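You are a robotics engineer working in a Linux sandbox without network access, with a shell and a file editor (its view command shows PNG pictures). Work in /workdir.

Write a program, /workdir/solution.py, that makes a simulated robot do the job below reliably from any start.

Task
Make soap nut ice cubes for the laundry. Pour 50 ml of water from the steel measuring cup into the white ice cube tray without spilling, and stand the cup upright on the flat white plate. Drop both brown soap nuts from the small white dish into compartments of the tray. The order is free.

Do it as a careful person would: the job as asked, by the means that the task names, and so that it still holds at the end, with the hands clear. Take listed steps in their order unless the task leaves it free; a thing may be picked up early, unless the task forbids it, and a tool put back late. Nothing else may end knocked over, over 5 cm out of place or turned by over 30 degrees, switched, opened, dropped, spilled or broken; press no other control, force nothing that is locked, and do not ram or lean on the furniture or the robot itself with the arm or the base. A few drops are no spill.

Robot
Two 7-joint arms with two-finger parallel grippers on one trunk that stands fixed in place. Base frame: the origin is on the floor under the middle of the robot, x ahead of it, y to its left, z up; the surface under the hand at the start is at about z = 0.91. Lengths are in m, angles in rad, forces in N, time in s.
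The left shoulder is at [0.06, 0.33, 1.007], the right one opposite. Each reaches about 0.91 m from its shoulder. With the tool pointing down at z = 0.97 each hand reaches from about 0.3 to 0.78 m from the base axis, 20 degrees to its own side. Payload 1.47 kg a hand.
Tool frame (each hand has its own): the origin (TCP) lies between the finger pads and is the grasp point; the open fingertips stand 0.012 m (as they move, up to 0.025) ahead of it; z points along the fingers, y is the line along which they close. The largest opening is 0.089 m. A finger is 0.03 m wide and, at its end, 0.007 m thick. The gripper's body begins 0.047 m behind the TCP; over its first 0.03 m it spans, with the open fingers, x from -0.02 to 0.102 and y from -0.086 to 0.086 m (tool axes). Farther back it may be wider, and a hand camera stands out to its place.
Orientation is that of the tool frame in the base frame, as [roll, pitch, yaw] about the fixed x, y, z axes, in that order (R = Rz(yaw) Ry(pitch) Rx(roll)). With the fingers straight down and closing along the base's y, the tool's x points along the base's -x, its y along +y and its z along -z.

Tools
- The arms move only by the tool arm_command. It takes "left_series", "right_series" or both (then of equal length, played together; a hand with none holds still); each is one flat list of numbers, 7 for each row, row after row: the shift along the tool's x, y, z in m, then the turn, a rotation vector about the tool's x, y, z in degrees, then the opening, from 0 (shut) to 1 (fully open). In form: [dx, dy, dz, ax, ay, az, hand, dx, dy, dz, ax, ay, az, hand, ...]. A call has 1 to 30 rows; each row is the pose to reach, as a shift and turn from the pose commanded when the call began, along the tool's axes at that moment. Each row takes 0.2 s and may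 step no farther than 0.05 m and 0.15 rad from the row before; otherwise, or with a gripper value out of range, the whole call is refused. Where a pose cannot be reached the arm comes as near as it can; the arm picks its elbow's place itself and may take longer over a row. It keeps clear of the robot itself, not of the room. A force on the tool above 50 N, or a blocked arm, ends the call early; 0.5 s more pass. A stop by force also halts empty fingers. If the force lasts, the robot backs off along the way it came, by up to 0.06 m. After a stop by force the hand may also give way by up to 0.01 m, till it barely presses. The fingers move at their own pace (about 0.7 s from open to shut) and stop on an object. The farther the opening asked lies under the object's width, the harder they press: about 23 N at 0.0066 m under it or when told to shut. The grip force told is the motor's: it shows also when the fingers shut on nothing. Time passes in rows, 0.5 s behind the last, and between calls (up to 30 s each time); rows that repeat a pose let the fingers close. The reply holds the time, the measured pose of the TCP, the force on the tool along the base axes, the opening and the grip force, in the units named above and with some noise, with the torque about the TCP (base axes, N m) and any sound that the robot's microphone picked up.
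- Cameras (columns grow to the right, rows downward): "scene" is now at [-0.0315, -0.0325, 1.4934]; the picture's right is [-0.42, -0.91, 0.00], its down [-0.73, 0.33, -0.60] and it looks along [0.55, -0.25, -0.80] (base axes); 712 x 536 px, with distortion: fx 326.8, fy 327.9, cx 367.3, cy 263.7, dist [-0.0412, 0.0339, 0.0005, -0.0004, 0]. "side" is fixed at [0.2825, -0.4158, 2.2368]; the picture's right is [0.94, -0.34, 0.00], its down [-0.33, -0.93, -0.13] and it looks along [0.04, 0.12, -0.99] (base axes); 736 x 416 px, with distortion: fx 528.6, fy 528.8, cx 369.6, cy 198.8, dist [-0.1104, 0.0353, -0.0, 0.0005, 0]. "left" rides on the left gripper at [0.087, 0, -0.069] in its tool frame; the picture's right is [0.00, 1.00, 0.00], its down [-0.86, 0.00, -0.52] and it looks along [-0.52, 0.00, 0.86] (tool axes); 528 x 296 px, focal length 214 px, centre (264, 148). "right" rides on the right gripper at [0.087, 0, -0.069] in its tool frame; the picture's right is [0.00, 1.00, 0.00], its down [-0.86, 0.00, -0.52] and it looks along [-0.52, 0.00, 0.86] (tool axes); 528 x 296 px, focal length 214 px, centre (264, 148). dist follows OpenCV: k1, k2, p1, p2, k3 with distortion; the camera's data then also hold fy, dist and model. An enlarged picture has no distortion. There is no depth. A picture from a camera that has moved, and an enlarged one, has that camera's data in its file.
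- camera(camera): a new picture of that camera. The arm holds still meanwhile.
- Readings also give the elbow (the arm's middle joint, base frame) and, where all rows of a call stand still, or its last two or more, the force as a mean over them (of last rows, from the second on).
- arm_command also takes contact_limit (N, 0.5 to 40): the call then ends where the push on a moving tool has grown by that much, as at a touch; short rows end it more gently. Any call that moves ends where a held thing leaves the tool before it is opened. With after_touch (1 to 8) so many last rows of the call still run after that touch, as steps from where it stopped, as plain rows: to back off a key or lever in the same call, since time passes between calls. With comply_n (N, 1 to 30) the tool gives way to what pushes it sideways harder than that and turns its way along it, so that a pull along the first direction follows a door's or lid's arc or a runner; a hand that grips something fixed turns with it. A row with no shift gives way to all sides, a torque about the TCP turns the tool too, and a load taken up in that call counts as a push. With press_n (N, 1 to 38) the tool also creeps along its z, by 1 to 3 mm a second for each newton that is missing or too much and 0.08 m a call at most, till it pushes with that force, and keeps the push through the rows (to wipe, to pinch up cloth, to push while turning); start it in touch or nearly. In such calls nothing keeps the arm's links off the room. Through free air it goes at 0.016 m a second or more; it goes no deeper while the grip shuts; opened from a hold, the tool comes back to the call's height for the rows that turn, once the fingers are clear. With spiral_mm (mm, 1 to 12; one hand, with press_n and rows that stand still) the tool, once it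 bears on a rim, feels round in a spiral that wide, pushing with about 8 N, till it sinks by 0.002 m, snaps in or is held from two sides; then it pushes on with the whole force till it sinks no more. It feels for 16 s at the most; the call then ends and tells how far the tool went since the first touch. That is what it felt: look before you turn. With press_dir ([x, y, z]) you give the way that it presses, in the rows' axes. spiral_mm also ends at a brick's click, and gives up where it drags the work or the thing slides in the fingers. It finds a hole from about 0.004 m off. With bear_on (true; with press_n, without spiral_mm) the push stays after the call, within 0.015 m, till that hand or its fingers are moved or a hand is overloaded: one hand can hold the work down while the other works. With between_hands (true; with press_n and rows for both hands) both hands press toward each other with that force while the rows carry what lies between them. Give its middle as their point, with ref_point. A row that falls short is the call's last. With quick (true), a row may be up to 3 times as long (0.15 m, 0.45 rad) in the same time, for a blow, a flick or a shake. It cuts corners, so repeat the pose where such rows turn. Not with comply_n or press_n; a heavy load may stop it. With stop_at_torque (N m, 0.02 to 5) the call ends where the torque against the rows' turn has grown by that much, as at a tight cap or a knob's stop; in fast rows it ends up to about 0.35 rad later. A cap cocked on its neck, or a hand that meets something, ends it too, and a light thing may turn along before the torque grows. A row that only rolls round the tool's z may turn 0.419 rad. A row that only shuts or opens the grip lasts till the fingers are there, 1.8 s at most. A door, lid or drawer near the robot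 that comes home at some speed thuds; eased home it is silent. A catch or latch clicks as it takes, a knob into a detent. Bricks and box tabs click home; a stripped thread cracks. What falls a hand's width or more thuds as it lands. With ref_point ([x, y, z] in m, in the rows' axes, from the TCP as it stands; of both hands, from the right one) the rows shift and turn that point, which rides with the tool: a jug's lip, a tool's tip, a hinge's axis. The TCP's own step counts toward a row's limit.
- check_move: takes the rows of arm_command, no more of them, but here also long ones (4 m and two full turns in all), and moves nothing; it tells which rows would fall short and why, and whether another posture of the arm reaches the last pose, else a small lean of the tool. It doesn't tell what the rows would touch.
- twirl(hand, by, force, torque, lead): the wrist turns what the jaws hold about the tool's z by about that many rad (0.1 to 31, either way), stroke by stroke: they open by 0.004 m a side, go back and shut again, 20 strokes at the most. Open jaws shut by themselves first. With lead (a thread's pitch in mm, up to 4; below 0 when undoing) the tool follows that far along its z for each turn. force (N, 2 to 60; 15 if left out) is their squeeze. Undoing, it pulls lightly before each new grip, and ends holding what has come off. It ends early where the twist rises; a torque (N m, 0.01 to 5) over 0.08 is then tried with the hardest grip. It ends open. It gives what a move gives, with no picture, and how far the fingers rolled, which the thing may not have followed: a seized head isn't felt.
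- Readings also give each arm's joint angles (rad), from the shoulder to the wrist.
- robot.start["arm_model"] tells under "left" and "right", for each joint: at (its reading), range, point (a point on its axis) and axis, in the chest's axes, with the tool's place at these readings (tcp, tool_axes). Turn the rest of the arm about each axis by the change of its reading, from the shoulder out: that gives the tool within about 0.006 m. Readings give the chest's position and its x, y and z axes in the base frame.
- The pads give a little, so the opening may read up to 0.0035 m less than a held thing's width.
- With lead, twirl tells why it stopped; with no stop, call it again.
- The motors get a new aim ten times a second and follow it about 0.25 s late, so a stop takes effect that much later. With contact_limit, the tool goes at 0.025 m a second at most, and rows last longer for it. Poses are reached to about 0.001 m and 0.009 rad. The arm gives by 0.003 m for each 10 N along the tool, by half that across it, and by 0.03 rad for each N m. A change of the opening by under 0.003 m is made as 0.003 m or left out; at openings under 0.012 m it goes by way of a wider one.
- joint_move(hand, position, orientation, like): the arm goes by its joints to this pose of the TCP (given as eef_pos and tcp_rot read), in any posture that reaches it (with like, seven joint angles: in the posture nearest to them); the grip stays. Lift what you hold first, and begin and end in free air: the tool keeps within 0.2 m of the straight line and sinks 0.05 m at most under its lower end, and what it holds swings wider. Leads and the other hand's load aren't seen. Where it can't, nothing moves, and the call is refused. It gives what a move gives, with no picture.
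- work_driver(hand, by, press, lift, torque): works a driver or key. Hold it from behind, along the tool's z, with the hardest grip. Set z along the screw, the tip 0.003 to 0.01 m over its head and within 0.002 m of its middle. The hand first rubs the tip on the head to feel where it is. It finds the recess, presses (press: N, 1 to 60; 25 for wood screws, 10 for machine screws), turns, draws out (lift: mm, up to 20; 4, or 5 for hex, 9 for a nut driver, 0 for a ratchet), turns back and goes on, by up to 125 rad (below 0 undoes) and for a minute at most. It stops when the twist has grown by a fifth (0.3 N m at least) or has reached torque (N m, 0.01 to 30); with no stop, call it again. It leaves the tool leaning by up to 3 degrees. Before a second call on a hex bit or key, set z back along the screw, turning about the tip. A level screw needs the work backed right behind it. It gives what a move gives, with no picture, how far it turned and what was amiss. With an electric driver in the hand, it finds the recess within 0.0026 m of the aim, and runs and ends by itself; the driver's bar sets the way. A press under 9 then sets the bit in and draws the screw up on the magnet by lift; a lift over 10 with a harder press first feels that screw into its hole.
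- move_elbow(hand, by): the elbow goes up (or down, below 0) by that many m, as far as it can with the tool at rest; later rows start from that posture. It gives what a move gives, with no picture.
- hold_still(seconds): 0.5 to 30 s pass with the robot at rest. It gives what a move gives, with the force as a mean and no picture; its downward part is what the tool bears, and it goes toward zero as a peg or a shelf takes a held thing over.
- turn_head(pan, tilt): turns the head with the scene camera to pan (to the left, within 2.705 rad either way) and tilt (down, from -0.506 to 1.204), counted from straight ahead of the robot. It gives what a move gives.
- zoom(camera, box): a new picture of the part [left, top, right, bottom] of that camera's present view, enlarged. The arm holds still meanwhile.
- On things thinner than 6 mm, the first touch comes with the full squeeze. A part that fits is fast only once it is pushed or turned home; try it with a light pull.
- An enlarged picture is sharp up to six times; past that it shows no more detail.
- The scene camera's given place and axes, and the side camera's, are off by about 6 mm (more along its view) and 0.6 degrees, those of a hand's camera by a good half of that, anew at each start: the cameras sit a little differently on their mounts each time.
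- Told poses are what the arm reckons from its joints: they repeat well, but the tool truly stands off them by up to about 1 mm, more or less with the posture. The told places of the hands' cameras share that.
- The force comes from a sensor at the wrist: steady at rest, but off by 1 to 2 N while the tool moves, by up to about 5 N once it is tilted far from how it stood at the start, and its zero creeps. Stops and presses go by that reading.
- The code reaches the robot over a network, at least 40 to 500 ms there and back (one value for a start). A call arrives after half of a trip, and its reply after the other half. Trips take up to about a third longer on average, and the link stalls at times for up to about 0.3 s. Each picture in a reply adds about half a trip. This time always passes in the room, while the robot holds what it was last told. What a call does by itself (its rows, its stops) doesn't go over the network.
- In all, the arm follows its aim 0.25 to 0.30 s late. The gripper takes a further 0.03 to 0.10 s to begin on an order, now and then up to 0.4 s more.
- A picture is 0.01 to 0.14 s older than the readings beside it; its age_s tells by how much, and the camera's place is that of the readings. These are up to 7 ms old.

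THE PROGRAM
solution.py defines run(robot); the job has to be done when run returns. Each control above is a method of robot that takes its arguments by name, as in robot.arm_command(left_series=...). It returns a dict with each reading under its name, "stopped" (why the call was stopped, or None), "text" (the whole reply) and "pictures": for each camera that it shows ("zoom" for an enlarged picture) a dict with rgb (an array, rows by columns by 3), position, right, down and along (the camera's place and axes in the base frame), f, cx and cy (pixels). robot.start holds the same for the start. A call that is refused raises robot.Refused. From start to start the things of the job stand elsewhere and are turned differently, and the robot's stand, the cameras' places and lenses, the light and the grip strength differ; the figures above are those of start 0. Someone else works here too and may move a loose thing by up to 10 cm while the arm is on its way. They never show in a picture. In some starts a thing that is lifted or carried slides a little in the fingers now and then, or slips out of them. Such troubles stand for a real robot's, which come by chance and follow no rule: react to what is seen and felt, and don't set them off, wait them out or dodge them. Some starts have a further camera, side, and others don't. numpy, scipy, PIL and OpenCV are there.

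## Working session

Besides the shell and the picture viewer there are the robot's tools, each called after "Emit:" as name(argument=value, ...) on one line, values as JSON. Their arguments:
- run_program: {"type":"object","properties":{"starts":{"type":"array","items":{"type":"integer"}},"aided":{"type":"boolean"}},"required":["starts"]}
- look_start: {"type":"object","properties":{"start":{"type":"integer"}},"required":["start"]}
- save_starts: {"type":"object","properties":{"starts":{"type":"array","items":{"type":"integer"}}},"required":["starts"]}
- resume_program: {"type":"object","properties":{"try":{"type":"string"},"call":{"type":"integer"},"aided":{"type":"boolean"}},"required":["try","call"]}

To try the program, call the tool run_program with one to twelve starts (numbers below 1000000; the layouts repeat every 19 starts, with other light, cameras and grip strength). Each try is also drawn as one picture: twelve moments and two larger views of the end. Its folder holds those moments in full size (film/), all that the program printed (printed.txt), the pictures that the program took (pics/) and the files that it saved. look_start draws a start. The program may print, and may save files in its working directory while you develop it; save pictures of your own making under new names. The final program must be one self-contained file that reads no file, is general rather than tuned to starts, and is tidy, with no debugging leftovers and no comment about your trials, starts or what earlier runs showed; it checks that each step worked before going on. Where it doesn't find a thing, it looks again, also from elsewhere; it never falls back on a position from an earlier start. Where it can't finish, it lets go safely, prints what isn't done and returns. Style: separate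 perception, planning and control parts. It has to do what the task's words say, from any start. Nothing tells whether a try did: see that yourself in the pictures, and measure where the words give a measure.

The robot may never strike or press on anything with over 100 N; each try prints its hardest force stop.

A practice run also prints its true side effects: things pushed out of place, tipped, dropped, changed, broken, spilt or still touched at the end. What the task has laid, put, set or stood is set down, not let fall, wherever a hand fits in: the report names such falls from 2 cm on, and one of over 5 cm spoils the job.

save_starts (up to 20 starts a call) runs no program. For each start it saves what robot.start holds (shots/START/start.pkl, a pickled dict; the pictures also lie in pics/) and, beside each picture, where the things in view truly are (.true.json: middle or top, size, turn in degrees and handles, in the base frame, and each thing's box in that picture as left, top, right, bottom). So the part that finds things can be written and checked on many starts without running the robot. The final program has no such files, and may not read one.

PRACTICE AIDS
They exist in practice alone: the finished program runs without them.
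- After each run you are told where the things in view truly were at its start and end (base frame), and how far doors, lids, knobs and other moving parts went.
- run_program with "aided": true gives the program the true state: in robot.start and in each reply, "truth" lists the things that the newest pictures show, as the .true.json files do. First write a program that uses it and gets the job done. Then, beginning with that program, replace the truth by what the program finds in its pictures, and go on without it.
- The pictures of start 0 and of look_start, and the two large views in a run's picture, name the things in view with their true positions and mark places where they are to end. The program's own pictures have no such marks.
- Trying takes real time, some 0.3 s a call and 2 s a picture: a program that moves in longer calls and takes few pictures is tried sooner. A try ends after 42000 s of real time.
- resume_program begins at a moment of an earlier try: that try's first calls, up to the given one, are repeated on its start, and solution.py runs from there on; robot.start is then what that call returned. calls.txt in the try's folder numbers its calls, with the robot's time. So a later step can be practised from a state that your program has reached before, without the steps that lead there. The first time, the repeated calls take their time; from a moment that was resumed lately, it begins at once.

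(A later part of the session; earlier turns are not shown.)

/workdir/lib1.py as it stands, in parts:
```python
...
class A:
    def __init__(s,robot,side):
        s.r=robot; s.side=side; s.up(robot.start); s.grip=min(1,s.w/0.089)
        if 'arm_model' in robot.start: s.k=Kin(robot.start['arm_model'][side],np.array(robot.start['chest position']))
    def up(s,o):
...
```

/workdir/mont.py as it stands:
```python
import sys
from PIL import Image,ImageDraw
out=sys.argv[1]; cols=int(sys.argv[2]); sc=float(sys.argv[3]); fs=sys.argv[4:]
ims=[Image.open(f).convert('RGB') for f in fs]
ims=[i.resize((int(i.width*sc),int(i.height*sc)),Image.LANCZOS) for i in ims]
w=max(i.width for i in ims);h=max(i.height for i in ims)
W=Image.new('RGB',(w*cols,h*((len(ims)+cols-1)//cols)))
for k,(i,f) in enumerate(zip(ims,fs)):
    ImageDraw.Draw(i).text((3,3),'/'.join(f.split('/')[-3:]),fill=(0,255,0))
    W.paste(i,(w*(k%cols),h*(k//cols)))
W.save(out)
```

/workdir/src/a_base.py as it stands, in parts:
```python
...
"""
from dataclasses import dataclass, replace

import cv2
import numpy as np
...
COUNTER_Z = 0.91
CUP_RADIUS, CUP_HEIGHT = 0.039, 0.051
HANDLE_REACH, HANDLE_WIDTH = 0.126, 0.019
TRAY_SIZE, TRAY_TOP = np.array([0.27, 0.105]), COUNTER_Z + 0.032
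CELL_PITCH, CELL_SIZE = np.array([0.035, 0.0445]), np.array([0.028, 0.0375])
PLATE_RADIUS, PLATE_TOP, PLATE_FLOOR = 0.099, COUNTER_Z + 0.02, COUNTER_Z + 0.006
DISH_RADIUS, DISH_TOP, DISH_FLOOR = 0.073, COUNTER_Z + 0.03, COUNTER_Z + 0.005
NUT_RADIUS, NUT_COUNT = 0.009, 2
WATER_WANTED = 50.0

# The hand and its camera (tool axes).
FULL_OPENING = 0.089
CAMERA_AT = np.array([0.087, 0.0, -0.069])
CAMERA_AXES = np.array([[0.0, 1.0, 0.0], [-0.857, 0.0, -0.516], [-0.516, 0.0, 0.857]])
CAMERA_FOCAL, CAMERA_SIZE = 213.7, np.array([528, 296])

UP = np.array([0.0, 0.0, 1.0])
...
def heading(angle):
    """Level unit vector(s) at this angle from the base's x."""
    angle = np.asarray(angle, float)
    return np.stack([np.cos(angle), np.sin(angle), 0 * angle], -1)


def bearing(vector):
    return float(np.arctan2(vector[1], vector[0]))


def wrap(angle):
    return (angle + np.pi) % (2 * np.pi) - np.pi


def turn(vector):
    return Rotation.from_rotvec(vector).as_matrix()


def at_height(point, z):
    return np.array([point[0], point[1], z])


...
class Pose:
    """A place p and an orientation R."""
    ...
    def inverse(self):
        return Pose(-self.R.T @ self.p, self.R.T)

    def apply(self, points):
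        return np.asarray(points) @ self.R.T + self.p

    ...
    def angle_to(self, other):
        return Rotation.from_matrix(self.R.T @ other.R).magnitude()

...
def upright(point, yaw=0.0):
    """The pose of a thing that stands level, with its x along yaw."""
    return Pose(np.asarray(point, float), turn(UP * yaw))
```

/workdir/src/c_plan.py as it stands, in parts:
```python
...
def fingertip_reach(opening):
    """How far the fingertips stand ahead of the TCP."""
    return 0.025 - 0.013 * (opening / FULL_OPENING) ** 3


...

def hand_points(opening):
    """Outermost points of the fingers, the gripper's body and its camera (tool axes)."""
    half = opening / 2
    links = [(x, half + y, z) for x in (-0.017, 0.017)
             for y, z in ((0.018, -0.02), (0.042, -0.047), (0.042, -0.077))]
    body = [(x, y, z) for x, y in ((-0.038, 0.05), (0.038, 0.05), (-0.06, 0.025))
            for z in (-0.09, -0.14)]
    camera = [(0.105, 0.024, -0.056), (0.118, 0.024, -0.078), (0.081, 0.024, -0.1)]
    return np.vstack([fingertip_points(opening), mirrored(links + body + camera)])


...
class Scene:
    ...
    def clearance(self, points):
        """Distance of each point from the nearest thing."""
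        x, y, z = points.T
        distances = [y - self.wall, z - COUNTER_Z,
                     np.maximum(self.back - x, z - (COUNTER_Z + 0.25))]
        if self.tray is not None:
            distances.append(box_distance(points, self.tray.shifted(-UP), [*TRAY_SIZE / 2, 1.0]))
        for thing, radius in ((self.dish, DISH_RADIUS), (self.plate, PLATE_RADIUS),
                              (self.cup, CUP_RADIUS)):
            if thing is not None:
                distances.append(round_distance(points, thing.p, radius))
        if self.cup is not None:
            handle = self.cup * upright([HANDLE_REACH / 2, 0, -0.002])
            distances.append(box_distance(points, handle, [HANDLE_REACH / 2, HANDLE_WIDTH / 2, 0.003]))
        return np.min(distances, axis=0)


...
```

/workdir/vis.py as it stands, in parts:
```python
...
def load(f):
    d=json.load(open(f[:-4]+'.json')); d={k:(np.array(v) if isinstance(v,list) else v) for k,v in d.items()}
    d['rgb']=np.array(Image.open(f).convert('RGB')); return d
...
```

Emit:
run_program(starts=[0,3,7,9,10,14,17,23], aided=true)

```text
start 0: the program ran to its end; ended at 42 s after 28 calls; force stops 0; side effects: none; picture: runs/010_start0/film.png
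truly, at the start (base frame, m): measuring cup middle [0.321, -0.5, 0.936], turned -70.0 degrees; ice cube tray middle [0.35, -0.2, 0.926], turned -90.0 degrees; side plate middle [0.555, -0.285, 0.92], turned -90.0 degrees; soap nut middle [0.474, -0.111, 0.923], turned -107.0 degrees; soap nut middle [0.517, -0.125, 0.924], turned 157.0 degrees; whipping disc middle [0.497, 0.007, 0.942], turned to -0.0 degrees (shut 0.0, open 360.0); soap nut dish middle [0.486, -0.104, 0.925], turned -89.0 degrees; blender foot middle [0.574, 0.007, 0.941], turned -90.0 degrees; kitchen scale tare button middle [0.5, -0.529, 0.929], slid to -0.0 (shut 0.0, open 0.002); glass bowl middle [0.635, 0.25, 0.97], turned -90.0 degrees; kitchen scale middle [0.59, -0.48, 0.919], turned -94.0 degrees; stick blender middle [0.766, 0.006, 0.938], turned -90.0 degrees; white board middle [0.635, 0.25, 0.914], turned -88.0 degrees; blender high speed button middle [0.785, 0.008, 0.964], slid to -0.0 (shut 0.0, open 0.003)
truly, at the end (base frame, m): measuring cup middle [0.321, -0.5, 0.936], turned -70.0 degrees; ice cube tray middle [0.35, -0.2, 0.926], turned -90.0 degrees; side plate middle [0.555, -0.285, 0.92], turned -90.0 degrees; soap nut middle [0.474, -0.111, 0.923], turned -107.0 degrees; soap nut middle [0.517, -0.125, 0.924], turned 157.0 degrees; soap nut dish middle [0.486, -0.104, 0.925], turned -89.0 degrees; kitchen scale tare button middle [0.5, -0.529, 0.929], slid to -0.0 (shut 0.0, open 0.002); kitchen scale middle [0.59, -0.48, 0.919], turned -94.0 degrees; whipping disc middle [0.497, 0.007, 0.942], turned to -0.0 degrees (shut 0.0, open 360.0); glass bowl middle [0.635, 0.25, 0.97], turned -90.0 degrees; paper towel middle [0.605, 0.584, 0.914], its own corners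 [[0.485, 0.684, 0.91], [0.497, 0.473, 0.914], [0.722, 0.484, 0.911], [0.709, 0.703, 0.91]], 96% lying open; blender foot middle [0.574, 0.007, 0.941], turned -90.0 degrees; measuring jug middle [0.745, -0.26, 0.982], turned 110.0 degrees
truly, parts that move: whipping disc turns from 0 (shut) to 360 (open) degrees: -0 at the start, -0 to -0 on the way, -0 at the end; kitchen scale tare button slides from 0 (shut) to 2 (open) mm: -0 at the start, -0 to -0 on the way, -0 at the end; blender high speed button slides from 0 (shut) to 3 (open) mm: -0 at the start, -0 to -0 on the way, -0 at the end; kettle lid turns from 0 (shut) to 82 (open) degrees: -0 at the start, -0 to -0 on the way, -0 at the end; blender low speed button slides from 0 (shut) to 3 (open) mm: -0 at the start, -0 to -0 on the way, -0 at the end

start 3: the program ran to its end; ended at 39 s after 26 calls; force stops 0; side effects: none; picture: runs/010_start3/film.png
truly, at the start (base frame, m): measuring cup middle [0.339, -0.554, 0.936], turned 16.0 degrees; ice cube tray middle [0.353, -0.219, 0.926], turned -82.0 degrees; side plate middle [0.605, -0.285, 0.92], turned -90.0 degrees; soap nut middle [0.525, -0.112, 0.923], turned -115.0 degrees; soap nut middle [0.568, -0.125, 0.924], turned 156.0 degrees; whipping disc middle [0.547, 0.007, 0.942], turned to -0.0 degrees (shut 0.0, open 360.0); soap nut dish middle [0.536, -0.104, 0.925], turned -89.0 degrees; blender foot middle [0.624, 0.007, 0.941], turned -90.0 degrees; kitchen scale tare button middle [0.55, -0.529, 0.929], slid to -0.0 (shut 0.0, open 0.002)
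truly, at the end (base frame, m): measuring cup middle [0.339, -0.554, 0.936], turned 16.0 degrees; ice cube tray middle [0.353, -0.219, 0.926], turned -82.0 degrees; side plate middle [0.605, -0.285, 0.92], turned -90.0 degrees; soap nut middle [0.525, -0.112, 0.923], turned -115.0 degrees; soap nut middle [0.568, -0.125, 0.924], turned 156.0 degrees; soap nut dish middle [0.536, -0.104, 0.925], turned -89.0 degrees; kitchen scale tare button middle [0.55, -0.529, 0.929], slid to -0.0 (shut 0.0, open 0.002); kitchen scale middle [0.64, -0.48, 0.919], turned -94.0 degrees; whipping disc middle [0.547, 0.007, 0.942], turned to -0.0 degrees (shut 0.0, open 360.0)
truly, parts that move: whipping disc turns from 0 (shut) to 360 (open) degrees: -0 at the start, -0 to -0 on the way, -0 at the end; kitchen scale tare button slides from 0 (shut) to 2 (open) mm: -0 at the start, -0 to -0 on the way, -0 at the end

start 7: the program ran to its end; ended at 39 s after 26 calls; force stops 0; side effects: none; picture: runs/010_start7/film.png
truly, at the start (base frame, m): measuring cup middle [0.396, -0.573, 0.936], turned 81.0 degrees; ice cube tray middle [0.311, -0.206, 0.926], turned -92.0 degrees; side plate middle [0.605, -0.335, 0.92], turned -90.0 degrees; soap nut middle [0.524, -0.161, 0.923], turned -107.0 degrees; soap nut middle [0.567, -0.175, 0.924], turned 157.0 degrees; kitchen scale tare button middle [0.55, -0.579, 0.929], slid to -0.0 (shut 0.0, open 0.002); whipping disc middle [0.547, -0.043, 0.942], turned to -0.0 degrees (shut 0.0, open 360.0); kitchen scale middle [0.64, -0.53, 0.919], turned -94.0 degrees; soap nut dish middle [0.536, -0.154, 0.925], turned -89.0 degrees; blender foot middle [0.624, -0.043, 0.941], turned -90.0 degrees
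truly, at the end (base frame, m): measuring cup middle [0.396, -0.573, 0.936], turned 81.0 degrees; ice cube tray middle [0.311, -0.206, 0.926], turned -92.0 degrees; side plate middle [0.605, -0.335, 0.92], turned -90.0 degrees; soap nut middle [0.524, -0.161, 0.923], turned -107.0 degrees; soap nut middle [0.567, -0.175, 0.924], turned 157.0 degrees; soap nut dish middle [0.536, -0.154, 0.925], turned -89.0 degrees; whipping disc middle [0.547, -0.043, 0.942], turned to -0.0 degrees (shut 0.0, open 360.0); kitchen scale tare button middle [0.55, -0.579, 0.929], slid to -0.0 (shut 0.0, open 0.002); kitchen scale middle [0.64, -0.53, 0.919], turned -94.0 degrees; blender foot middle [0.624, -0.043, 0.941], turned -90.0 degrees; paper towel middle [0.655, 0.534, 0.914], its own corners [[0.535, 0.634, 0.91], [0.547, 0.423, 0.914], [0.772, 0.434, 0.911], [0.759, 0.653, 0.91]], 96% lying open
truly, parts that move: kitchen scale tare button slides from 0 (shut) to 2 (open) mm: -0 at the start, -0 to -0 on the way, -0 at the end; whipping disc turns from 0 (shut) to 360 (open) degrees: -0 at the start, -0 to -0 on the way, -0 at the end; blender high speed button slides from 0 (shut) to 3 (open) mm: -0 at the start, -0 to -0 on the way, -0 at the end; blender low speed button slides from 0 (shut) to 3 (open) mm: -0 at the start, -0 to -0 on the way, -0 at the end; kettle switch turns from 0 (shut) to 14 (open) degrees: 0 at the start, 0 to 0 on the way, 0 at the end

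start 9: the program ran to its end; ended at 38 s after 26 calls; force stops 0; side effects: none; picture: runs/010_start9/film.png
truly, at the start (base frame, m): measuring cup middle [0.342, -0.263, 0.936], turned -148.0 degrees; ice cube tray middle [0.375, 0.001, 0.926], turned 99.0 degrees; side plate middle [0.605, -0.235, 0.92], turned -90.0 degrees; soap nut middle [0.523, -0.058, 0.923], turned -99.0 degrees; soap nut middle [0.568, -0.075, 0.924], turned 156.0 degrees; whipping disc middle [0.547, 0.057, 0.942], turned to -0.0 degrees (shut 0.0, open 360.0); soap nut dish middle [0.536, -0.054, 0.925], turned -89.0 degrees; blender foot middle [0.624, 0.057, 0.941], turned -90.0 degrees
truly, at the end (base frame, m): measuring cup middle [0.342, -0.263, 0.936], turned -148.0 degrees; ice cube tray middle [0.375, 0.001, 0.926], turned 99.0 degrees; side plate middle [0.605, -0.235, 0.92], turned -90.0 degrees; soap nut middle [0.523, -0.058, 0.923], turned -99.0 degrees; soap nut middle [0.568, -0.075, 0.924], turned 156.0 degrees; kitchen scale tare button middle [0.55, -0.479, 0.929], slid to -0.0 (shut 0.0, open 0.002); soap nut dish middle [0.536, -0.054, 0.925], turned -89.0 degrees; kitchen scale middle [0.64, -0.43, 0.919], turned -94.0 degrees; glass bowl middle [0.685, 0.3, 0.97], turned -90.0 degrees; whipping disc middle [0.547, 0.057, 0.942], turned to -0.0 degrees (shut 0.0, open 360.0)
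truly, parts that move: whipping disc turns from 0 (shut) to 360 (open) degrees: -0 at the start, -0 to -0 on the way, -0 at the end; kitchen scale tare button slides from 0 (shut) to 2 (open) mm: -0 at the start, -0 to -0 on the way, -0 at the end; blender high speed button slides from 0 (shut) to 3 (open) mm: -0 at the start, -0 to -0 on the way, -0 at the end; blender low speed button slides from 0 (shut) to 3 (open) mm: -0 at the start, -0 to -0 on the way, -0 at the end; top drawer slides from 0 (shut) to 635 (open) mm: 0 at the start, 0 to 0 on the way, 0 at the end
{'stopped': None, 'text': 'right hand would fall short: row 2 (row 2: the arm is stretched; short by 0.516 m and 0.0 rad; no clear posture reaches the last pose from here)', 'right hand would fall short': 'row 2 (row 2: the arm is stretched; short by 0.516 m and 0.0 rad; no clear posture reaches the last pose from here)', 'pictures': {}}

start 10: the program ran to its end; ended at 44 s after 26 calls; force stops 0; side effects: none; picture: runs/010_start10/film.png
truly, at the start (base frame, m): measuring cup middle [0.391, -0.589, 0.936], turned 142.0 degrees; ice cube tray middle [0.374, -0.208, 0.926], turned 97.0 degrees; side plate middle [0.655, -0.335, 0.92], turned -90.0 degrees; soap nut middle [0.575, -0.162, 0.923], turned -115.0 degrees; soap nut middle [0.618, -0.175, 0.924], turned 156.0 degrees; whipping disc middle [0.597, -0.043, 0.942], turned to -0.0 degrees (shut 0.0, open 360.0); soap nut dish middle [0.586, -0.154, 0.925], turned -89.0 degrees; blender foot middle [0.674, -0.043, 0.941], turned -90.0 degrees; kitchen scale tare button middle [0.6, -0.579, 0.929], slid to -0.0 (shut 0.0, open 0.002)
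truly, at the end (base frame, m): measuring cup middle [0.391, -0.589, 0.936], turned 142.0 degrees; ice cube tray middle [0.374, -0.208, 0.926], turned 97.0 degrees; side plate middle [0.655, -0.335, 0.92], turned -90.0 degrees; soap nut middle [0.575, -0.162, 0.923], turned -115.0 degrees; soap nut middle [0.618, -0.175, 0.924], turned 156.0 degrees; soap nut dish middle [0.586, -0.154, 0.925], turned -89.0 degrees; whipping disc middle [0.597, -0.043, 0.942], turned to -0.0 degrees (shut 0.0, open 360.0); kitchen scale tare button middle [0.6, -0.579, 0.929], slid to -0.0 (shut 0.0, open 0.002)
truly, parts that move: whipping disc turns from 0 (shut) to 360 (open) degrees: -0 at the start, -0 to -0 on the way, -0 at the end; kitchen scale tare button slides from 0 (shut) to 2 (open) mm: -0 at the start, -0 to -0 on the way, -0 at the end; kettle switch turns from 0 (shut) to 14 (open) degrees: 0 at the start, 0 to 0 on the way, 0 at the end

start 14: the program ran to its end; ended at 38 s after 26 calls; force stops 0; side effects: none; picture: runs/010_start14/film.png
truly, at the start (base frame, m): measuring cup middle [0.326, -0.551, 0.936], turned 171.0 degrees; ice cube tray middle [0.33, -0.246, 0.926], turned -105.0 degrees; side plate middle [0.555, -0.335, 0.92], turned -90.0 degrees; soap nut middle [0.471, -0.155, 0.923], turned -94.0 degrees; soap nut middle [0.518, -0.176, 0.924], turned 157.0 degrees; whipping disc middle [0.497, -0.043, 0.942], turned to -0.0 degrees (shut 0.0, open 360.0); kitchen scale tare button middle [0.5, -0.579, 0.929], slid to -0.0 (shut 0.0, open 0.002); soap nut dish middle [0.486, -0.154, 0.925], turned -89.0 degrees; blender foot middle [0.574, -0.043, 0.941], turned -90.0 degrees; kitchen scale middle [0.59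, -0.53, 0.919], turned -94.0 degrees; glass bowl middle [0.635, 0.2, 0.97], turned -90.0 degrees
truly, at the end (base frame, m): measuring cup middle [0.326, -0.551, 0.936], turned 171.0 degrees; ice cube tray middle [0.33, -0.246, 0.926], turned -105.0 degrees; side plate middle [0.555, -0.335, 0.92], turned -90.0 degrees; soap nut middle [0.471, -0.155, 0.923], turned -94.0 degrees; soap nut middle [0.518, -0.176, 0.924], turned 157.0 degrees; soap nut dish middle [0.486, -0.154, 0.925], turned -89.0 degrees; whipping disc middle [0.497, -0.043, 0.942], turned to -0.0 degrees (shut 0.0, open 360.0); kitchen scale tare button middle [0.5, -0.579, 0.929], slid to -0.0 (shut 0.0, open 0.002); kitchen scale middle [0.59, -0.53, 0.919], turned -94.0 degrees; blender foot middle [0.574, -0.043, 0.941], turned -90.0 degrees; paper towel middle [0.605, 0.534, 0.914], its own corners [[0.485, 0.634, 0.91], [0.497, 0.423, 0.914], [0.722, 0.434, 0.911], [0.709, 0.653, 0.91]], 96% lying open; measuring jug middle [0.745, -0.31, 0.982], turned 110.0 degrees
truly, parts that move: whipping disc turns from 0 (shut) to 360 (open) degrees: -0 at the start, -0 to -0 on the way, -0 at the end; kitchen scale tare button slides from 0 (shut) to 2 (open) mm: -0 at the start, -0 to -0 on the way, -0 at the end; blender high speed button slides from 0 (shut) to 3 (open) mm: -0 at the start, -0 to -0 on the way, -0 at the end; blender low speed button slides from 0 (shut) to 3 (open) mm: -0 at the start, -0 to -0 on the way, -0 at the end; kettle switch turns from 0 (shut) to 14 (open) degrees: 0 at the start, 0 to 0 on the way, 0 at the end

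start 17: the program ran to its end; ended at 43 s after 26 calls; force stops 0; side effects: none; picture: runs/010_start17/film.png
truly, at the start (base frame, m): measuring cup middle [0.41, -0.508, 0.936], turned -38.0 degrees; ice cube tray middle [0.348, -0.262, 0.926], turned 96.0 degrees; side plate middle [0.605, -0.285, 0.92], turned -90.0 degrees; soap nut middle [0.523, -0.108, 0.923], turned -99.0 degrees; soap nut middle [0.568, -0.125, 0.924], turned 156.0 degrees; whipping disc middle [0.547, 0.007, 0.942], turned to -0.0 degrees (shut 0.0, open 360.0); soap nut dish middle [0.536, -0.104, 0.925], turned -89.0 degrees; kitchen scale tare button middle [0.55, -0.529, 0.929], slid to -0.0 (shut 0.0, open 0.002); blender foot middle [0.624, 0.007, 0.941], turned -90.0 degrees; kitchen scale middle [0.64, -0.48, 0.919], turned -94.0 degrees
truly, at the end (base frame, m): measuring cup middle [0.41, -0.508, 0.936], turned -38.0 degrees; ice cube tray middle [0.348, -0.262, 0.926], turned 96.0 degrees; side plate middle [0.605, -0.285, 0.92], turned -90.0 degrees; soap nut middle [0.523, -0.108, 0.923], turned -99.0 degrees; soap nut middle [0.568, -0.125, 0.924], turned 156.0 degrees; soap nut dish middle [0.536, -0.104, 0.925], turned -89.0 degrees; kitchen scale tare button middle [0.55, -0.529, 0.929], slid to -0.0 (shut 0.0, open 0.002); kitchen scale middle [0.64, -0.48, 0.919], turned -94.0 degrees; whipping disc middle [0.547, 0.007, 0.942], turned to -0.0 degrees (shut 0.0, open 360.0)
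truly, parts that move: whipping disc turns from 0 (shut) to 360 (open) degrees: -0 at the start, -0 to -0 on the way, -0 at the end; kitchen scale tare button slides from 0 (shut) to 2 (open) mm: -0 at the start, -0 to -0 on the way, -0 at the end; kettle switch turns from 0 (shut) to 14 (open) degrees: 0 at the start, 0 to 0 on the way, 0 at the end

start 23: the program ran to its end; ended at 40 s after 26 calls; force stops 0; side effects: none; picture: runs/010_start23/film.png
truly, at the start (base frame, m): measuring cup middle [0.432, -0.569, 0.936], turned 120.0 degrees; ice cube tray middle [0.362, -0.258, 0.926], turned -90.0 degrees; side plate middle [0.605, -0.335, 0.92], turned -90.0 degrees; soap nut middle [0.524, -0.161, 0.923], turned -107.0 degrees; soap nut middle [0.567, -0.175, 0.924], turned 157.0 degrees; whipping disc middle [0.547, -0.043, 0.942], turned to -0.0 degrees (shut 0.0, open 360.0); soap nut dish middle [0.536, -0.154, 0.925], turned -89.0 degrees; kitchen scale tare button middle [0.55, -0.579, 0.929], slid to -0.0 (shut 0.0, open 0.002); blender foot middle [0.624, -0.043, 0.941], turned -90.0 degrees; kitchen scale middle [0.64, -0.53, 0.919], turned -94.0 degrees
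truly, at the end (base frame, m): measuring cup middle [0.432, -0.569, 0.936], turned 120.0 degrees; ice cube tray middle [0.362, -0.258, 0.926], turned -90.0 degrees; side plate middle [0.605, -0.335, 0.92], turned -90.0 degrees; soap nut middle [0.524, -0.161, 0.923], turned -107.0 degrees; soap nut middle [0.567, -0.175, 0.924], turned 157.0 degrees; soap nut dish middle [0.536, -0.154, 0.925], turned -89.0 degrees; whipping disc middle [0.547, -0.043, 0.942], turned to -0.0 degrees (shut 0.0, open 360.0); kitchen scale tare button middle [0.55, -0.579, 0.929], slid to -0.0 (shut 0.0, open 0.002); kitchen scale middle [0.64, -0.53, 0.919], turned -94.0 degrees; blender foot middle [0.624, -0.043, 0.941], turned -90.0 degrees; paper towel middle [0.655, 0.534, 0.914], its own corners [[0.535, 0.634, 0.91], [0.547, 0.423, 0.914], [0.772, 0.434, 0.911], [0.759, 0.653, 0.91]], 96% lying open
truly, parts that move: whipping disc turns from 0 (shut) to 360 (open) degrees: -0 at the start, -0 to -0 on the way, -0 at the end; kitchen scale tare button slides from 0 (shut) to 2 (open) mm: -0 at the start, -0 to -0 on the way, -0 at the end; kettle switch turns from 0 (shut) to 14 (open) degrees: 0 at the start, 0 to 0 on the way, 0 at the end; kettle lid turns from 0 (shut) to 82 (open) degrees: -0 at the start, -0 to -0 on the way, -0 at the end
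```

```bash
cd /workdir; ls runs/010_start0 runs/010_start0/pics | tr '\n' ' '; python3 - <<'E'
import pickle,numpy as np
from PIL import Image
rows=[]
for s in (0,10):
    rec=pickle.load(open(f'runs/010_start{s}/rec.pkl','rb'))
    ims=[np.array(Image.fromarray(r[1]['rgb']).resize((396,222))) for r in rec]
    rows+=[np.hstack(ims[:4]),np.hstack(ims[4:8])]
Image.fromarray(np.vstack(rows)).save('v/a.png')
E
python3 mont.py v/b.png 1 0.8 $(ls runs/010_start0/pics/*scene.png | tail -1)
```

```text
runs/010_start0: calls.txt film film.png pics printed.txt rec.pkl solution.py  runs/010_start0/pics: 000_left.json 000_left.png 000_right.json 000_right.png 000_scene.json 000_scene.png 000_side.json 000_side.png 005_right.json 005_right.png 008_right.json 008_right.png 012_right.json 012_right.png 016_right.json 016_right.png 019_right.json 019_right.png 023_right.json 023_right.png 028_right.json 028_right.png 029_zoom.json 029_zoom.png 034_scene.json 034_scene.png 
```

View /workdir/v/a.png

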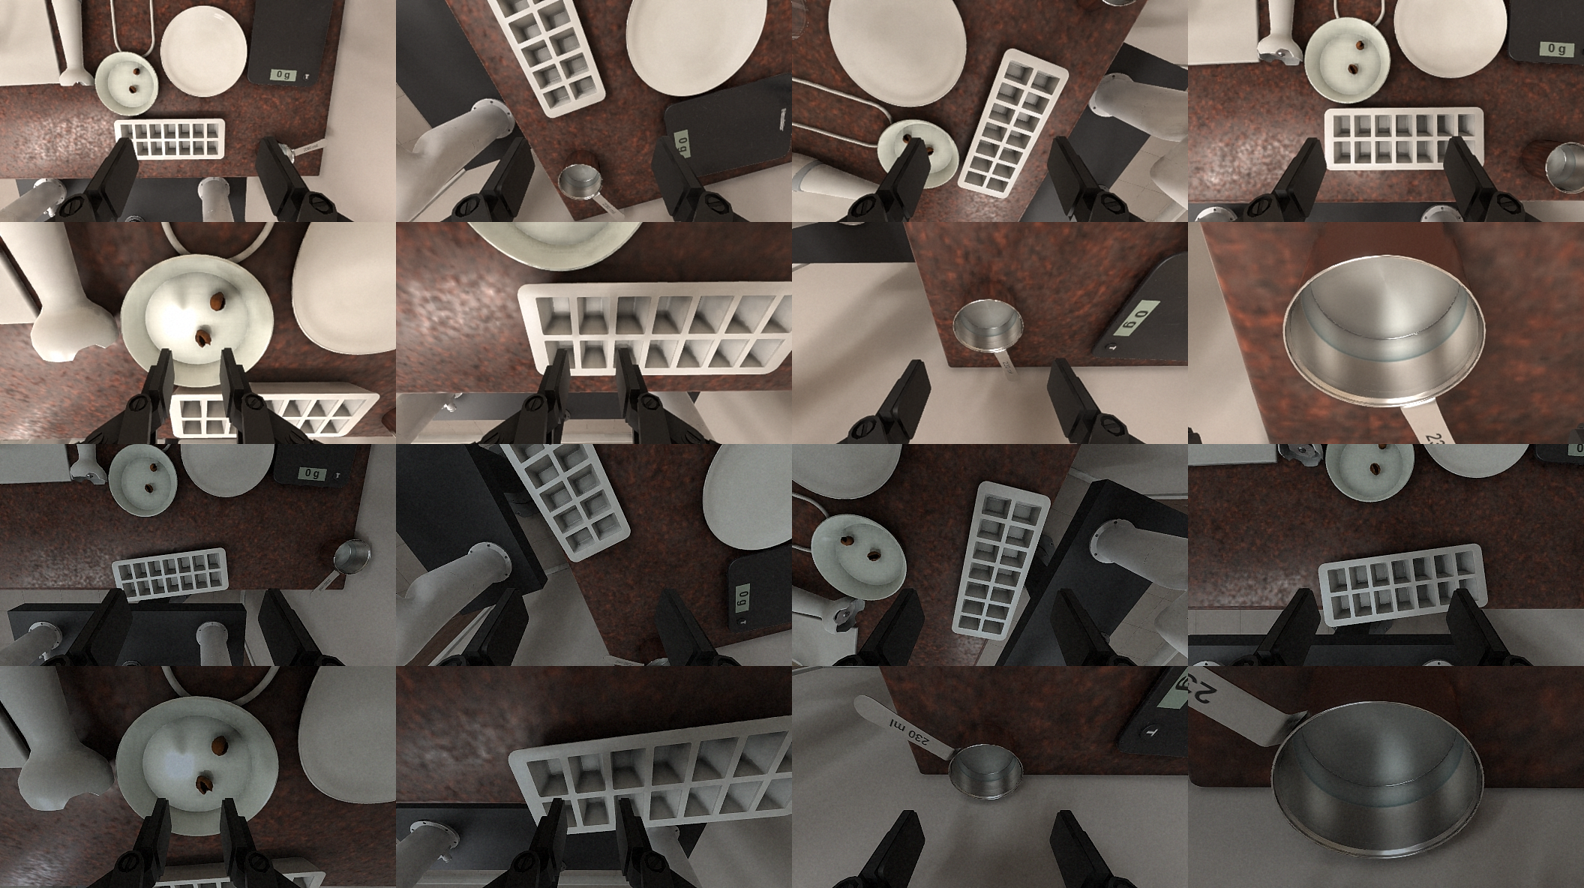

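View /workdir/v/b.png

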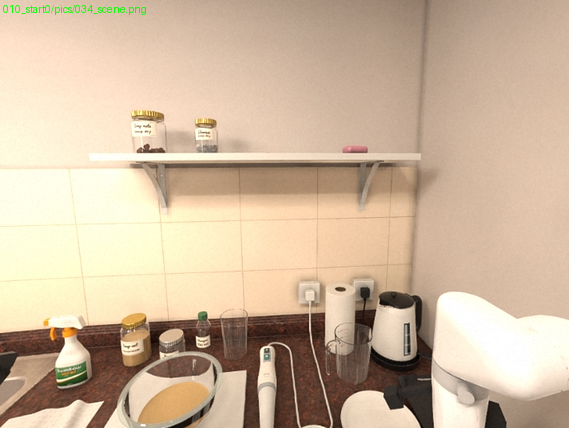

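```bash
cd /workdir; python3 - <<'E'
s=open('src/a_base.py').read()
s=s.replace('''def turn(vector):
    return Rotation.from_rotvec(vector).as_matrix()
''','''def unit(vectors):
    return vectors / np.linalg.norm(vectors, axis=-1, keepdims=True)


def turn(vector):
    return Rotation.from_rotvec(vector).as_matrix()


def rotation_vector(matrix):
    return Rotation.from_matrix(matrix).as_rotvec()


def nearest_rotation(matrix):
    return Rotation.from_matrix(matrix).as_matrix()
''').replace("Rotation.from_matrix(self.R.T @ other.R).magnitude()","np.linalg.norm(rotation_vector(self.R.T @ other.R))")
s=s.replace("CUP_RADIUS, CUP_HEIGHT = 0.039, 0.051\n","CUP_RADIUS, CUP_HEIGHT = 0.039, 0.051\nCUP_INNER_RADIUS, CUP_DEPTH = 0.0346, 0.05\n")
s=s.replace('''CAMERA_AXES = np.array([[0.0, 1.0, 0.0], [-0.857, 0.0, -0.516], [-0.516, 0.0, 0.857]])
CAMERA_FOCAL, CAMERA_SIZE = 213.7, np.array([528, 296])
''','''CAMERA_ALONG = np.array([-0.516, 0.0, 0.857])
''')
open('src/a_base.py','w').write(s)
E
cat > src/b_percep.py <<'E'


# ------------------------------------------------------------------------------------------
# Perception
# ------------------------------------------------------------------------------------------

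class View:
    """A picture of the hand's camera, and where it was taken from.

    mount is the camera's true pose in the frame that the robot tells; each group of
    points in blockers (base frame) is a convex body that hides what lies behind it."""

    def __init__(self, picture, mount, blockers=()):
        self.rgb = picture["rgb"].astype(np.float32)
        self.focal, self.centre = picture["f"], np.array([picture["cx"], picture["cy"]]) - 0.5
        axes = np.column_stack([picture["right"], picture["down"], picture["along"]])
        self.told = Pose(np.array(picture["position"]), nearest_rotation(axes))
        self.camera = self.told * mount
        grey = self.rgb.mean(2)
        self.shade = np.log(grey + 0.1 * np.percentile(grey, 95) + 1)
        self.free = np.zeros(grey.shape, np.uint8)
        self.free[2:-2, 2:-2] = 1
        for body in blockers:
            cv2.fillConvexPoly(self.free, cv2.convexHull(self.project(body).round().astype(np.int32)), 0)

    def project(self, points):
        local = self.camera.inverse().apply(points)
        return self.centre + self.focal * local[..., :2] / np.maximum(local[..., 2:], 1e-3)

    def sample(self, image, points, smooth=cv2.INTER_CUBIC):
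        """The image's values at a two-dimensional array of points."""
        pixels = self.project(points).astype(np.float32)
        return cv2.remap(image, pixels[..., 0], pixels[..., 1], smooth, borderMode=cv2.BORDER_REPLICATE)

    def sees(self, points):
        return self.sample(self.free, points, cv2.INTER_NEAREST) > 0


def meet_plane(eye, through, z):
    """Where the rays from eye through these points reach the height z."""
    return eye + (through - eye) * ((z - eye[2]) / (through[..., 2:] - eye[2]))


def grid(low, high, z, step):
    """Level grid of points; its rows go along x and its columns along y."""
    x, y = np.meshgrid(np.arange(low[0], high[0], step), np.arange(low[1], high[1], step), indexing="ij")
    return np.stack([x, y, np.full_like(x, z)], -1)


def grid_around(point, reach, z, step):
    return grid(point[:2] - reach, point[:2] + reach, z, step)


def small_pose(numbers):
    return Pose(np.asarray(numbers[:3]), turn(numbers[3:]))


def counter_matches(first, second):
    """Pairs of points at which two views put the same patch of the counter's grain."""
    half, slack, points = 14, 14, grid(*WORK_AREA, COUNTER_Z, 0.0015)
    grains, usable = [], True
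    for view in (first, second):
        shade = view.sample(view.shade, points)
        grains.append(cv2.GaussianBlur(shade, (0, 0), 1.0) - cv2.GaussianBlur(shade, (0, 0), 5.0))
        red, green, _ = np.moveaxis(cv2.GaussianBlur(view.sample(view.rgb, points), (0, 0), 2.0), -1, 0)
        usable = usable & view.sees(points) & (red > 1.2 * green)
    usable = ndimage.minimum_filter(usable, 2 * half + 5)
    pairs, edge = [], half + slack
    for i in range(edge, points.shape[0] - edge, 10):
        for j in range(edge, points.shape[1] - edge, 10):
            if not usable[i, j]:
                continue
            score = cv2.matchTemplate(grains[1][i - edge:i + edge + 1, j - edge:j + edge + 1],
                                      grains[0][i - half:i + half + 1, j - half:j + half + 1],
                                      cv2.TM_CCOEFF_NORMED)
            a, b = np.unravel_index(score.argmax(), score.shape)
            if score[a, b] > 0.5 and 0 < min(a, b) and max(a, b) < 2 * slack:
                shift = [a + peak_offset(score[a - 1:a + 2, b]), b + peak_offset(score[a, b - 1:b + 2])]
                pairs.append([points[i, j], points[i, j] + np.r_[np.subtract(shift, slack) * 0.0015, 0]])
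    return np.reshape(pairs, (-1, 2, 3))


def peak_offset(three):
    return 0.5 * (three[0] - three[2]) / min(three[0] - 2 * three[1] + three[2], -1e-9)


def calibrate(views):
    """Find the camera's mount by which the views agree on the counter; the views take it on.

    Returns the mount and the number of patches that it brings together."""
    numbers, agreeing = np.zeros(6), 0
    for tolerance in (0.003, 0.0007):
        sights = []
        for first, second in combinations(views, 2):
            pairs = counter_matches(first, second)
            sights.append([(view.told, view.camera.inverse().apply(pairs[:, k]))
                           for k, view in enumerate((first, second))])

        def gaps(numbers):
            def place(told, local):
                camera = told * small_pose(numbers)
                return meet_plane(camera.p, camera.apply(local), COUNTER_Z)[:, :2]
            return np.vstack([place(*a) - place(*b) for a, b in sights])

        def misfit(numbers):
            return np.r_[gaps(numbers).ravel(), numbers * np.repeat([0.05, 0.03], 3)]

        numbers = optimize.least_squares(misfit, numbers, loss="cauchy", f_scale=tolerance).x
        agreeing = int((np.linalg.norm(gaps(numbers), axis=1) < 0.0012).sum())
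        for view in views:
            view.camera = view.told * small_pose(numbers)
    return small_pose(numbers), agreeing


def find_wall(views):
    """The y at which the dark counter ends at the light wall on the right, or None."""
    points = grid((0.33, -0.9), (0.6, -0.42), COUNTER_Z, 0.002)
    rise, seen = 0.0, 0.0
    for view in views:
        sees = ndimage.minimum_filter(view.sees(points), 9)
        slope = ndimage.gaussian_filter1d(view.sample(view.shade, points), 1.5, axis=1, order=1)
        rise, seen = rise + (np.tanh(-slope / 0.06) * sees).sum(0), seen + sees.sum(0)
    score = rise / np.maximum(seen, points.shape[0])
    peaks = np.flatnonzero((score == ndimage.maximum_filter1d(score, 9)) & (score > 0.5))
    return float(points[0, peaks[-1], 1]) if len(peaks) else None


@dataclass(frozen=True)
class Outline:
    """The edges of a thing's top, in its own frame: points, and normals from light to dark.

    A shiny thing has a bright line there, and either side of it may be the lighter."""
    name: str
    top: float
    points: np.ndarray
    normals: np.ndarray
    yaws: tuple = (0.0,)
    shiny: bool = False


def ring(radius, count=120):
    normals = heading(np.linspace(0, 2 * np.pi, count, endpoint=False))
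    return radius * normals, normals


def frame(middle, size, corner, spacing):
    """Points and outward normals along the sides of a rectangle, without its corners."""
    points, normals = [], []
    for across, along in ((0, 1), (1, 0)):
        half = size[along] / 2 - corner
        for side, offset in product((-1, 1), np.linspace(-half, half, int(2 * half / spacing) + 1)):
            normals.append(side * np.eye(3)[across])
            points.append(middle + normals[-1] * size[across] / 2 + np.eye(3)[along] * offset)
    return np.array(points), np.array(normals)


CELLS = np.array([[(i - 3) * CELL_PITCH[0], (j - 0.5) * CELL_PITCH[1], 0.0]
                  for i in range(7) for j in range(2)])


def tray_edges():
    border = frame(np.zeros(3), TRAY_SIZE, 0.012, 0.003)
    cells = [frame(cell, CELL_SIZE, 0.005, 0.008) for cell in CELLS]
    return (np.vstack([border[0]] + [points for points, _ in cells]),
            np.vstack([border[1]] + [-normals for _, normals in cells]))


TRAY = Outline("tray", TRAY_TOP, *tray_edges(), yaws=tuple(np.radians(np.arange(0, 180, 2))))
PLATE = Outline("plate", PLATE_TOP, *ring(PLATE_RADIUS))
DISH = Outline("dish", DISH_TOP, *ring(DISH_RADIUS))
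CUP = Outline("cup", COUNTER_Z + CUP_HEIGHT, *ring(CUP_RADIUS - 0.0005, 240), shiny=True)


def edge_field(views, points, either_way):
    """Sum over the views of the direction from light to dark (complex), and how many see each point.

    With either_way the angles are doubled, so that opposite directions count alike."""
    field, seen = 0.0, 0.0
    for view in views:
        shade = view.sample(view.shade, points)
        fall = -(ndimage.gaussian_filter(shade, 1.0, order=(1, 0))
                 + 1j * ndimage.gaussian_filter(shade, 1.0, order=(0, 1)))
        direction = fall / np.hypot(np.abs(fall), 0.03)
        sees = ndimage.minimum_filter(view.sees(points), 5)
        field, seen = field + sees * (direction ** 2 if either_way else direction), seen + sees
    return field, seen


def search(outline, views, area, z=None, step=0.002):
    """The pose within area at which the views show the outline best, and a score up to 1."""
    size = int(np.abs(outline.points).max() * 1.15 / step) + 2
    points = grid(np.subtract(area[0], size * step), np.add(area[1], size * step), z or outline.top, step)
    field, seen = edge_field(views, points, outline.shiny)
    layers = np.dstack([field.real, field.imag]).astype(np.float32)
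    best = (None, 0.0)
    for yaw in outline.yaws:
        R = turn(UP * yaw)
        i, j = (np.round(outline.points @ R.T / step).astype(int) + size).T[:2]
        normals = ((outline.normals @ R.T) @ [1, 1j, 0]) ** (2 if outline.shiny else 1)
        template = np.zeros((2 * size + 1, 2 * size + 1, 3), np.float32)
        np.add.at(template, (i, j), np.column_stack([normals.real, normals.imag, np.ones(len(i))]))
        count = cv2.matchTemplate(seen.astype(np.float32), template[..., 2], cv2.TM_CCORR)
        least = 0.4 * len(i) * len(views)
        score = cv2.matchTemplate(layers, template[..., :2], cv2.TM_CCORR) / np.maximum(count, least)
        a, b = np.unravel_index(score.argmax(), score.shape)
        if score[a, b] > best[1]:
            best = upright(points[a + size, b + size], yaw), float(score[a, b])
    return best


def fit(outline, view, pose, freedom, reaches):
    """Move pose till the outline lies on the view's edges, looking as far as each of reaches.

    freedom names what may change: shifts along (0 to 2) and turns about (3 to 5) the pose's axes.
    Returns the pose, and the shares of the outline that are in view and that agree with it."""
    rows = np.arange(len(outline.points))
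    for reach in reaches:
        pixel = np.linalg.norm(pose.p - view.camera.p) / view.focal
        step, width = max(pixel / 3, 0.0001), max(0.00035, 0.8 * pixel)
        offsets = np.arange(-reach - 3 * width, reach + 3 * width, step)
        lanes = pose.apply(outline.points[:, None] + outline.normals[:, None] * offsets[:, None])
        response = -ndimage.gaussian_filter1d(view.sample(view.shade, lanes), width / step, axis=1,
                                              order=2 if outline.shiny else 1, mode="nearest")
        if outline.shiny:
            response = ndimage.gaussian_filter1d(response, 1.5, axis=0, mode="wrap")
        peak = np.where(np.abs(offsets) <= reach, response, -np.inf).argmax(1)
        seen = view.sees(lanes)[:, np.abs(offsets) <= min(reach, 0.002)].all(1)
        found = lanes[rows, peak][seen]
        if seen.mean() < 0.2:
            return pose, seen.mean(), 0.0

        def moved(numbers):
            change = np.zeros(6)
            change[list(freedom)] = numbers
            return pose * small_pose(change)

        def misfit(numbers):
            back = moved(numbers).inverse()
            hits = meet_plane(back.apply(view.camera.p), back.apply(found), 0.0)
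            return ((hits - outline.points[seen]) * outline.normals[seen]).sum(1)

        result = optimize.least_squares(misfit, np.zeros(len(freedom)), loss="cauchy",
                                        f_scale=max(reach / 8, width / 2))
        pose = moved(result.x)
    return pose, seen.mean(), float((np.abs(result.fun) < (width if outline.shiny else 0.0015)).mean())


def find_handle(view, rim):
    """The direction of the handle of the cup whose rim is given, and a score up to 1."""
    points = grid_around(rim, HANDLE_REACH + 0.01, rim[2], 0.001)
    field, seen = edge_field([view], points, either_way=True)
    yaws = np.radians(np.arange(0, 360, 1.0))
    along, across = heading(yaws)[:, None], heading(yaws + np.pi / 2)[:, None]
    scores = []
    for side in (-1, 1):
        edge = rim + along * np.arange(0.048, HANDLE_REACH - 0.012, 0.001)[:, None] + across * side * HANDLE_WIDTH / 2
        i, j = np.moveaxis(np.round((edge - points[0, 0]) / 0.001).astype(int), -1, 0)[:2]
        agreement = (field[i, j] * -np.exp(-2j * yaws)[:, None]).real
        scores.append(agreement.sum(1) / np.maximum(seen[i, j].sum(1), 0.6 * i.shape[1]))
    score = (np.mean(scores, axis=0) + np.min(scores, axis=0)) / 2
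    return float(wrap(yaws[score.argmax()])), float(score.max())


def water_in(view, rim):
    """The ml in an upright cup, from the line on its far wall below which the wall looks blue.

    Returns None if no such line stands out."""
    depths = np.arange(0.008, CUP_DEPTH + 0.003, 0.0001)
    around = bearing(rim - view.camera.p) + np.linspace(-1.2, 1.2, 120)
    wall = rim + heading(around) * 0.035 - depths[:, None, None] * UP
    red, green, blue = np.moveaxis(view.sample(view.rgb, wall).clip(0, 255) + 10, -1, 0)
    step = ndimage.gaussian_filter1d(np.log((green + blue) / (2 * red)), 5, axis=0, order=1,
                                     mode="nearest").mean(1)
    line_at = step.argmax()
    elsewhere = step[np.abs(depths - depths[line_at]) > 0.002].max()
    if step[line_at] < 1.4 * elsewhere:
        return None
    return 1e6 * np.pi * CUP_INNER_RADIUS ** 2 * (CUP_DEPTH - depths[line_at])
E
python3 - <<'E'
s=open('/workdir/src/a_base.py').read()
s=s.replace("from dataclasses import dataclass, replace\n","from dataclasses import dataclass, replace\nfrom itertools import combinations, product\n")
s=s.replace("WATER_WANTED = 50.0\n","WATER_WANTED = 50.0\nWORK_AREA = (0.2, -0.75), (0.8, 0.2)      # corners of the part of the counter that the right hand reaches\n")
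open('/workdir/src/a_base.py','w').write(s)
s=open('/workdir/src/c_plan.py').read()
s=s.replace("""        distances = [y - self.wall, z - COUNTER_Z,
                     np.maximum(self.back - x, z - (COUNTER_Z + 0.25))]""","""        distances = [y - self.wall, z - COUNTER_Z, self.back - x]""")
s=s.replace("def hand_points(opening):",'''def finger_bodies(opening):
    """Each finger with its links, as the corners of a convex body (tool axes)."""
    half, tip = opening / 2, fingertip_reach(opening)
    finger = np.array([(x, half + y, z) for x in (-0.018, 0.018) for y, z in
                       ((-0.002, tip + 0.002), (0.011, tip + 0.002), (-0.004, -0.07), (0.028, -0.025), (0.06, -0.07))])
    return [finger, finger * [1, -1, 1]]


def hand_points(opening):''')
open('/workdir/src/c_plan.py','w').write(s)
E
cat > dev.py <<'E'
import pickle,glob,time,sys,json,os
exec(''.join(open('/workdir/src/'+f).read() for f in ('a_base.py','b_percep.py','c_plan.py')))
from PIL import Image
NOM=Pose(np.zeros(3),np.eye(3))
def mkview(r,mount=NOM,extra=()):
    t=Pose(r[2],r[3]); return View(r[1],mount,[t.apply(b) for b in finger_bodies(r[4])]+list(extra))
def truth(rec):
    T={}
    for r in rec:
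        for t in r[5] or []:
            if t['name']=='soap nut':
                if all(np.linalg.norm(np.subtract(t['centre'],n))>0.005 for n in T.setdefault('nuts',[])): T['nuts'].append(np.array(t['centre']))
            else: T.setdefault(t['name'],t)
    c=T['measuring cup']; y=np.radians(c['yaw'])
    return dict(cup=upright(at_height(np.array(c['centre'])-0.0435*heading(y),0.961),y),nuts=T.get('nuts'),
      **{k:upright(T[n]['centre'],np.radians(T[n]['yaw'])) for k,n in (('tray','ice cube tray'),('plate','side plate'),('dish','soap nut dish'))})
np.set_printoptions(precision=1,suppress=True,linewidth=200)
E
cat > /tmp/t1.py <<'E'
exec(open('/workdir/dev.py').read())
M={}
for s in (0,3,7,9,10,14,17,23):
    rec=pickle.load(open(f'runs/010_start{s}/rec.pkl','rb')); T=truth(rec)
    t0=time.time(); V=[mkview(r) for r in rec[:3]]; m,n=calibrate(V); t1=time.time()-t0
    m2,n2=calibrate([mkview(r) for r in (rec[0],rec[1],rec[2],rec[3],rec[6])]); M[s]=m2
    print(s,n,m.p*1000,np.degrees(rotation_vector(m.R)).round(2),'|',n2,m2.p*1000,np.degrees(rotation_vector(m2.R)),round(t1,1),'wall',find_wall(V),round(T['plate'].p[1]-0.327,3))
    for o in (TRAY,PLATE,DISH,CUP):
        p,sc=search(o,V,WORK_AREA); print('   ',o.name,round(sc,2),(p.p-T[o.name].p)[:2]*1000,end='')
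    print()
pickle.dump({k:(m.p,m.R) for k,m in M.items()},open('/tmp/mounts.pkl','wb'))
E
python3 /tmp/t1.py
```

```text
0 106 [ 1.6  1.8 -1.9] [-0.1 -0.1  0.5] | 439 [ 1.   2.2 -2.6] [-0.1  0.   0.5] 0.5 wall -0.6079999999999998 -0.612
    tray 0.99 [ 0. -2.]    plate 1.0 [-1. -1.]    dish 0.99 [-2. -2.]    cup 0.67 [-2.1  3.1]
3 65 [ 0.7 -2.3 -4. ] [0.1 0.3 0.4] | 347 [ 1.1 -1.7 -4.2] [0.2 0.2 0.5] 0.4 wall -0.6139999999999998 -0.612
    tray 0.99 [ 1. -1.]    plate 1.0 [ 1. -1.]    dish 0.99 [ 0. -2.]    cup 0.42 [2.8 2. ]
7 244 [-2.2  5.2 -4.7] [ 0.  -0.1  0. ] | 745 [-2.7  5.2 -4.7] [ 0.  -0.   0.1] 0.5 wall -0.6619999999999998 -0.662
    tray 0.98 [1. 0.]    plate 0.99 [1. 1.]    dish 0.99 [0. 0.]    cup 0.76 [0.8 4. ]
9 291 [-0.8  1.3 -2.6] [-0.4 -0.1  0.6] | 688 [-0.   1.2 -2.1] [-0.4 -0.2  0.4] 0.6 wall -0.5599999999999997 -0.562
    tray 0.99 [1. 1.]    plate 0.99 [-1. -1.]    dish 0.99 [-2. -2.]    cup 0.82 [-0.9 -0.1]
10 145 [ 2.  -1.5  6.3] [-0.2 -0.  -0.1] | 533 [ 2.1 -1.   6.2] [-0.1 -0.  -0. ] 0.5 wall -0.6639999999999998 -0.662
    tray 0.98 [0. 0.]    plate 1.0 [-1. -1.]    dish 0.99 [-2.  0.]    cup 0.56 [-3.3  1.8]
14 108 [-0.2  0.8 -1.8] [ 0.5 -0.2  0.7] | 448 [ 0.2  1.8 -2.7] [ 0.6 -0.2  0.5] 0.5 wall -0.6599999999999998 -0.662
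    tray 0.97 [0. 0.]    plate 0.99 [ 1. -1.]    dish 0.92 [2. 0.]    cup 0.71 [-1.   3.8]
17 87 [0.  3.7 0.4] [ 0.  -0.2 -0.1] | 358 [0.7 3.  1. ] [-0.1 -0.2 -0.3] 0.5 wall -0.6099999999999998 -0.612
    tray 0.98 [0. 2.]    plate 0.99 [ 1. -1.]    dish 0.99 [0. 0.]    cup 0.66 [ 0.3 -2.8]
23 91 [ 1.6 -2.7  1.1] [-0.  -0.  -0.1] | 407 [ 1.7 -2.   0.8] [ 0.1 -0.1  0.1] 0.4 wall -0.6639999999999998 -0.662
    tray 0.98 [0. 0.]    plate 0.99 [-1. -1.]    dish 0.99 [-2. -2.]    cup 0.53 [0.3 2.7]
```

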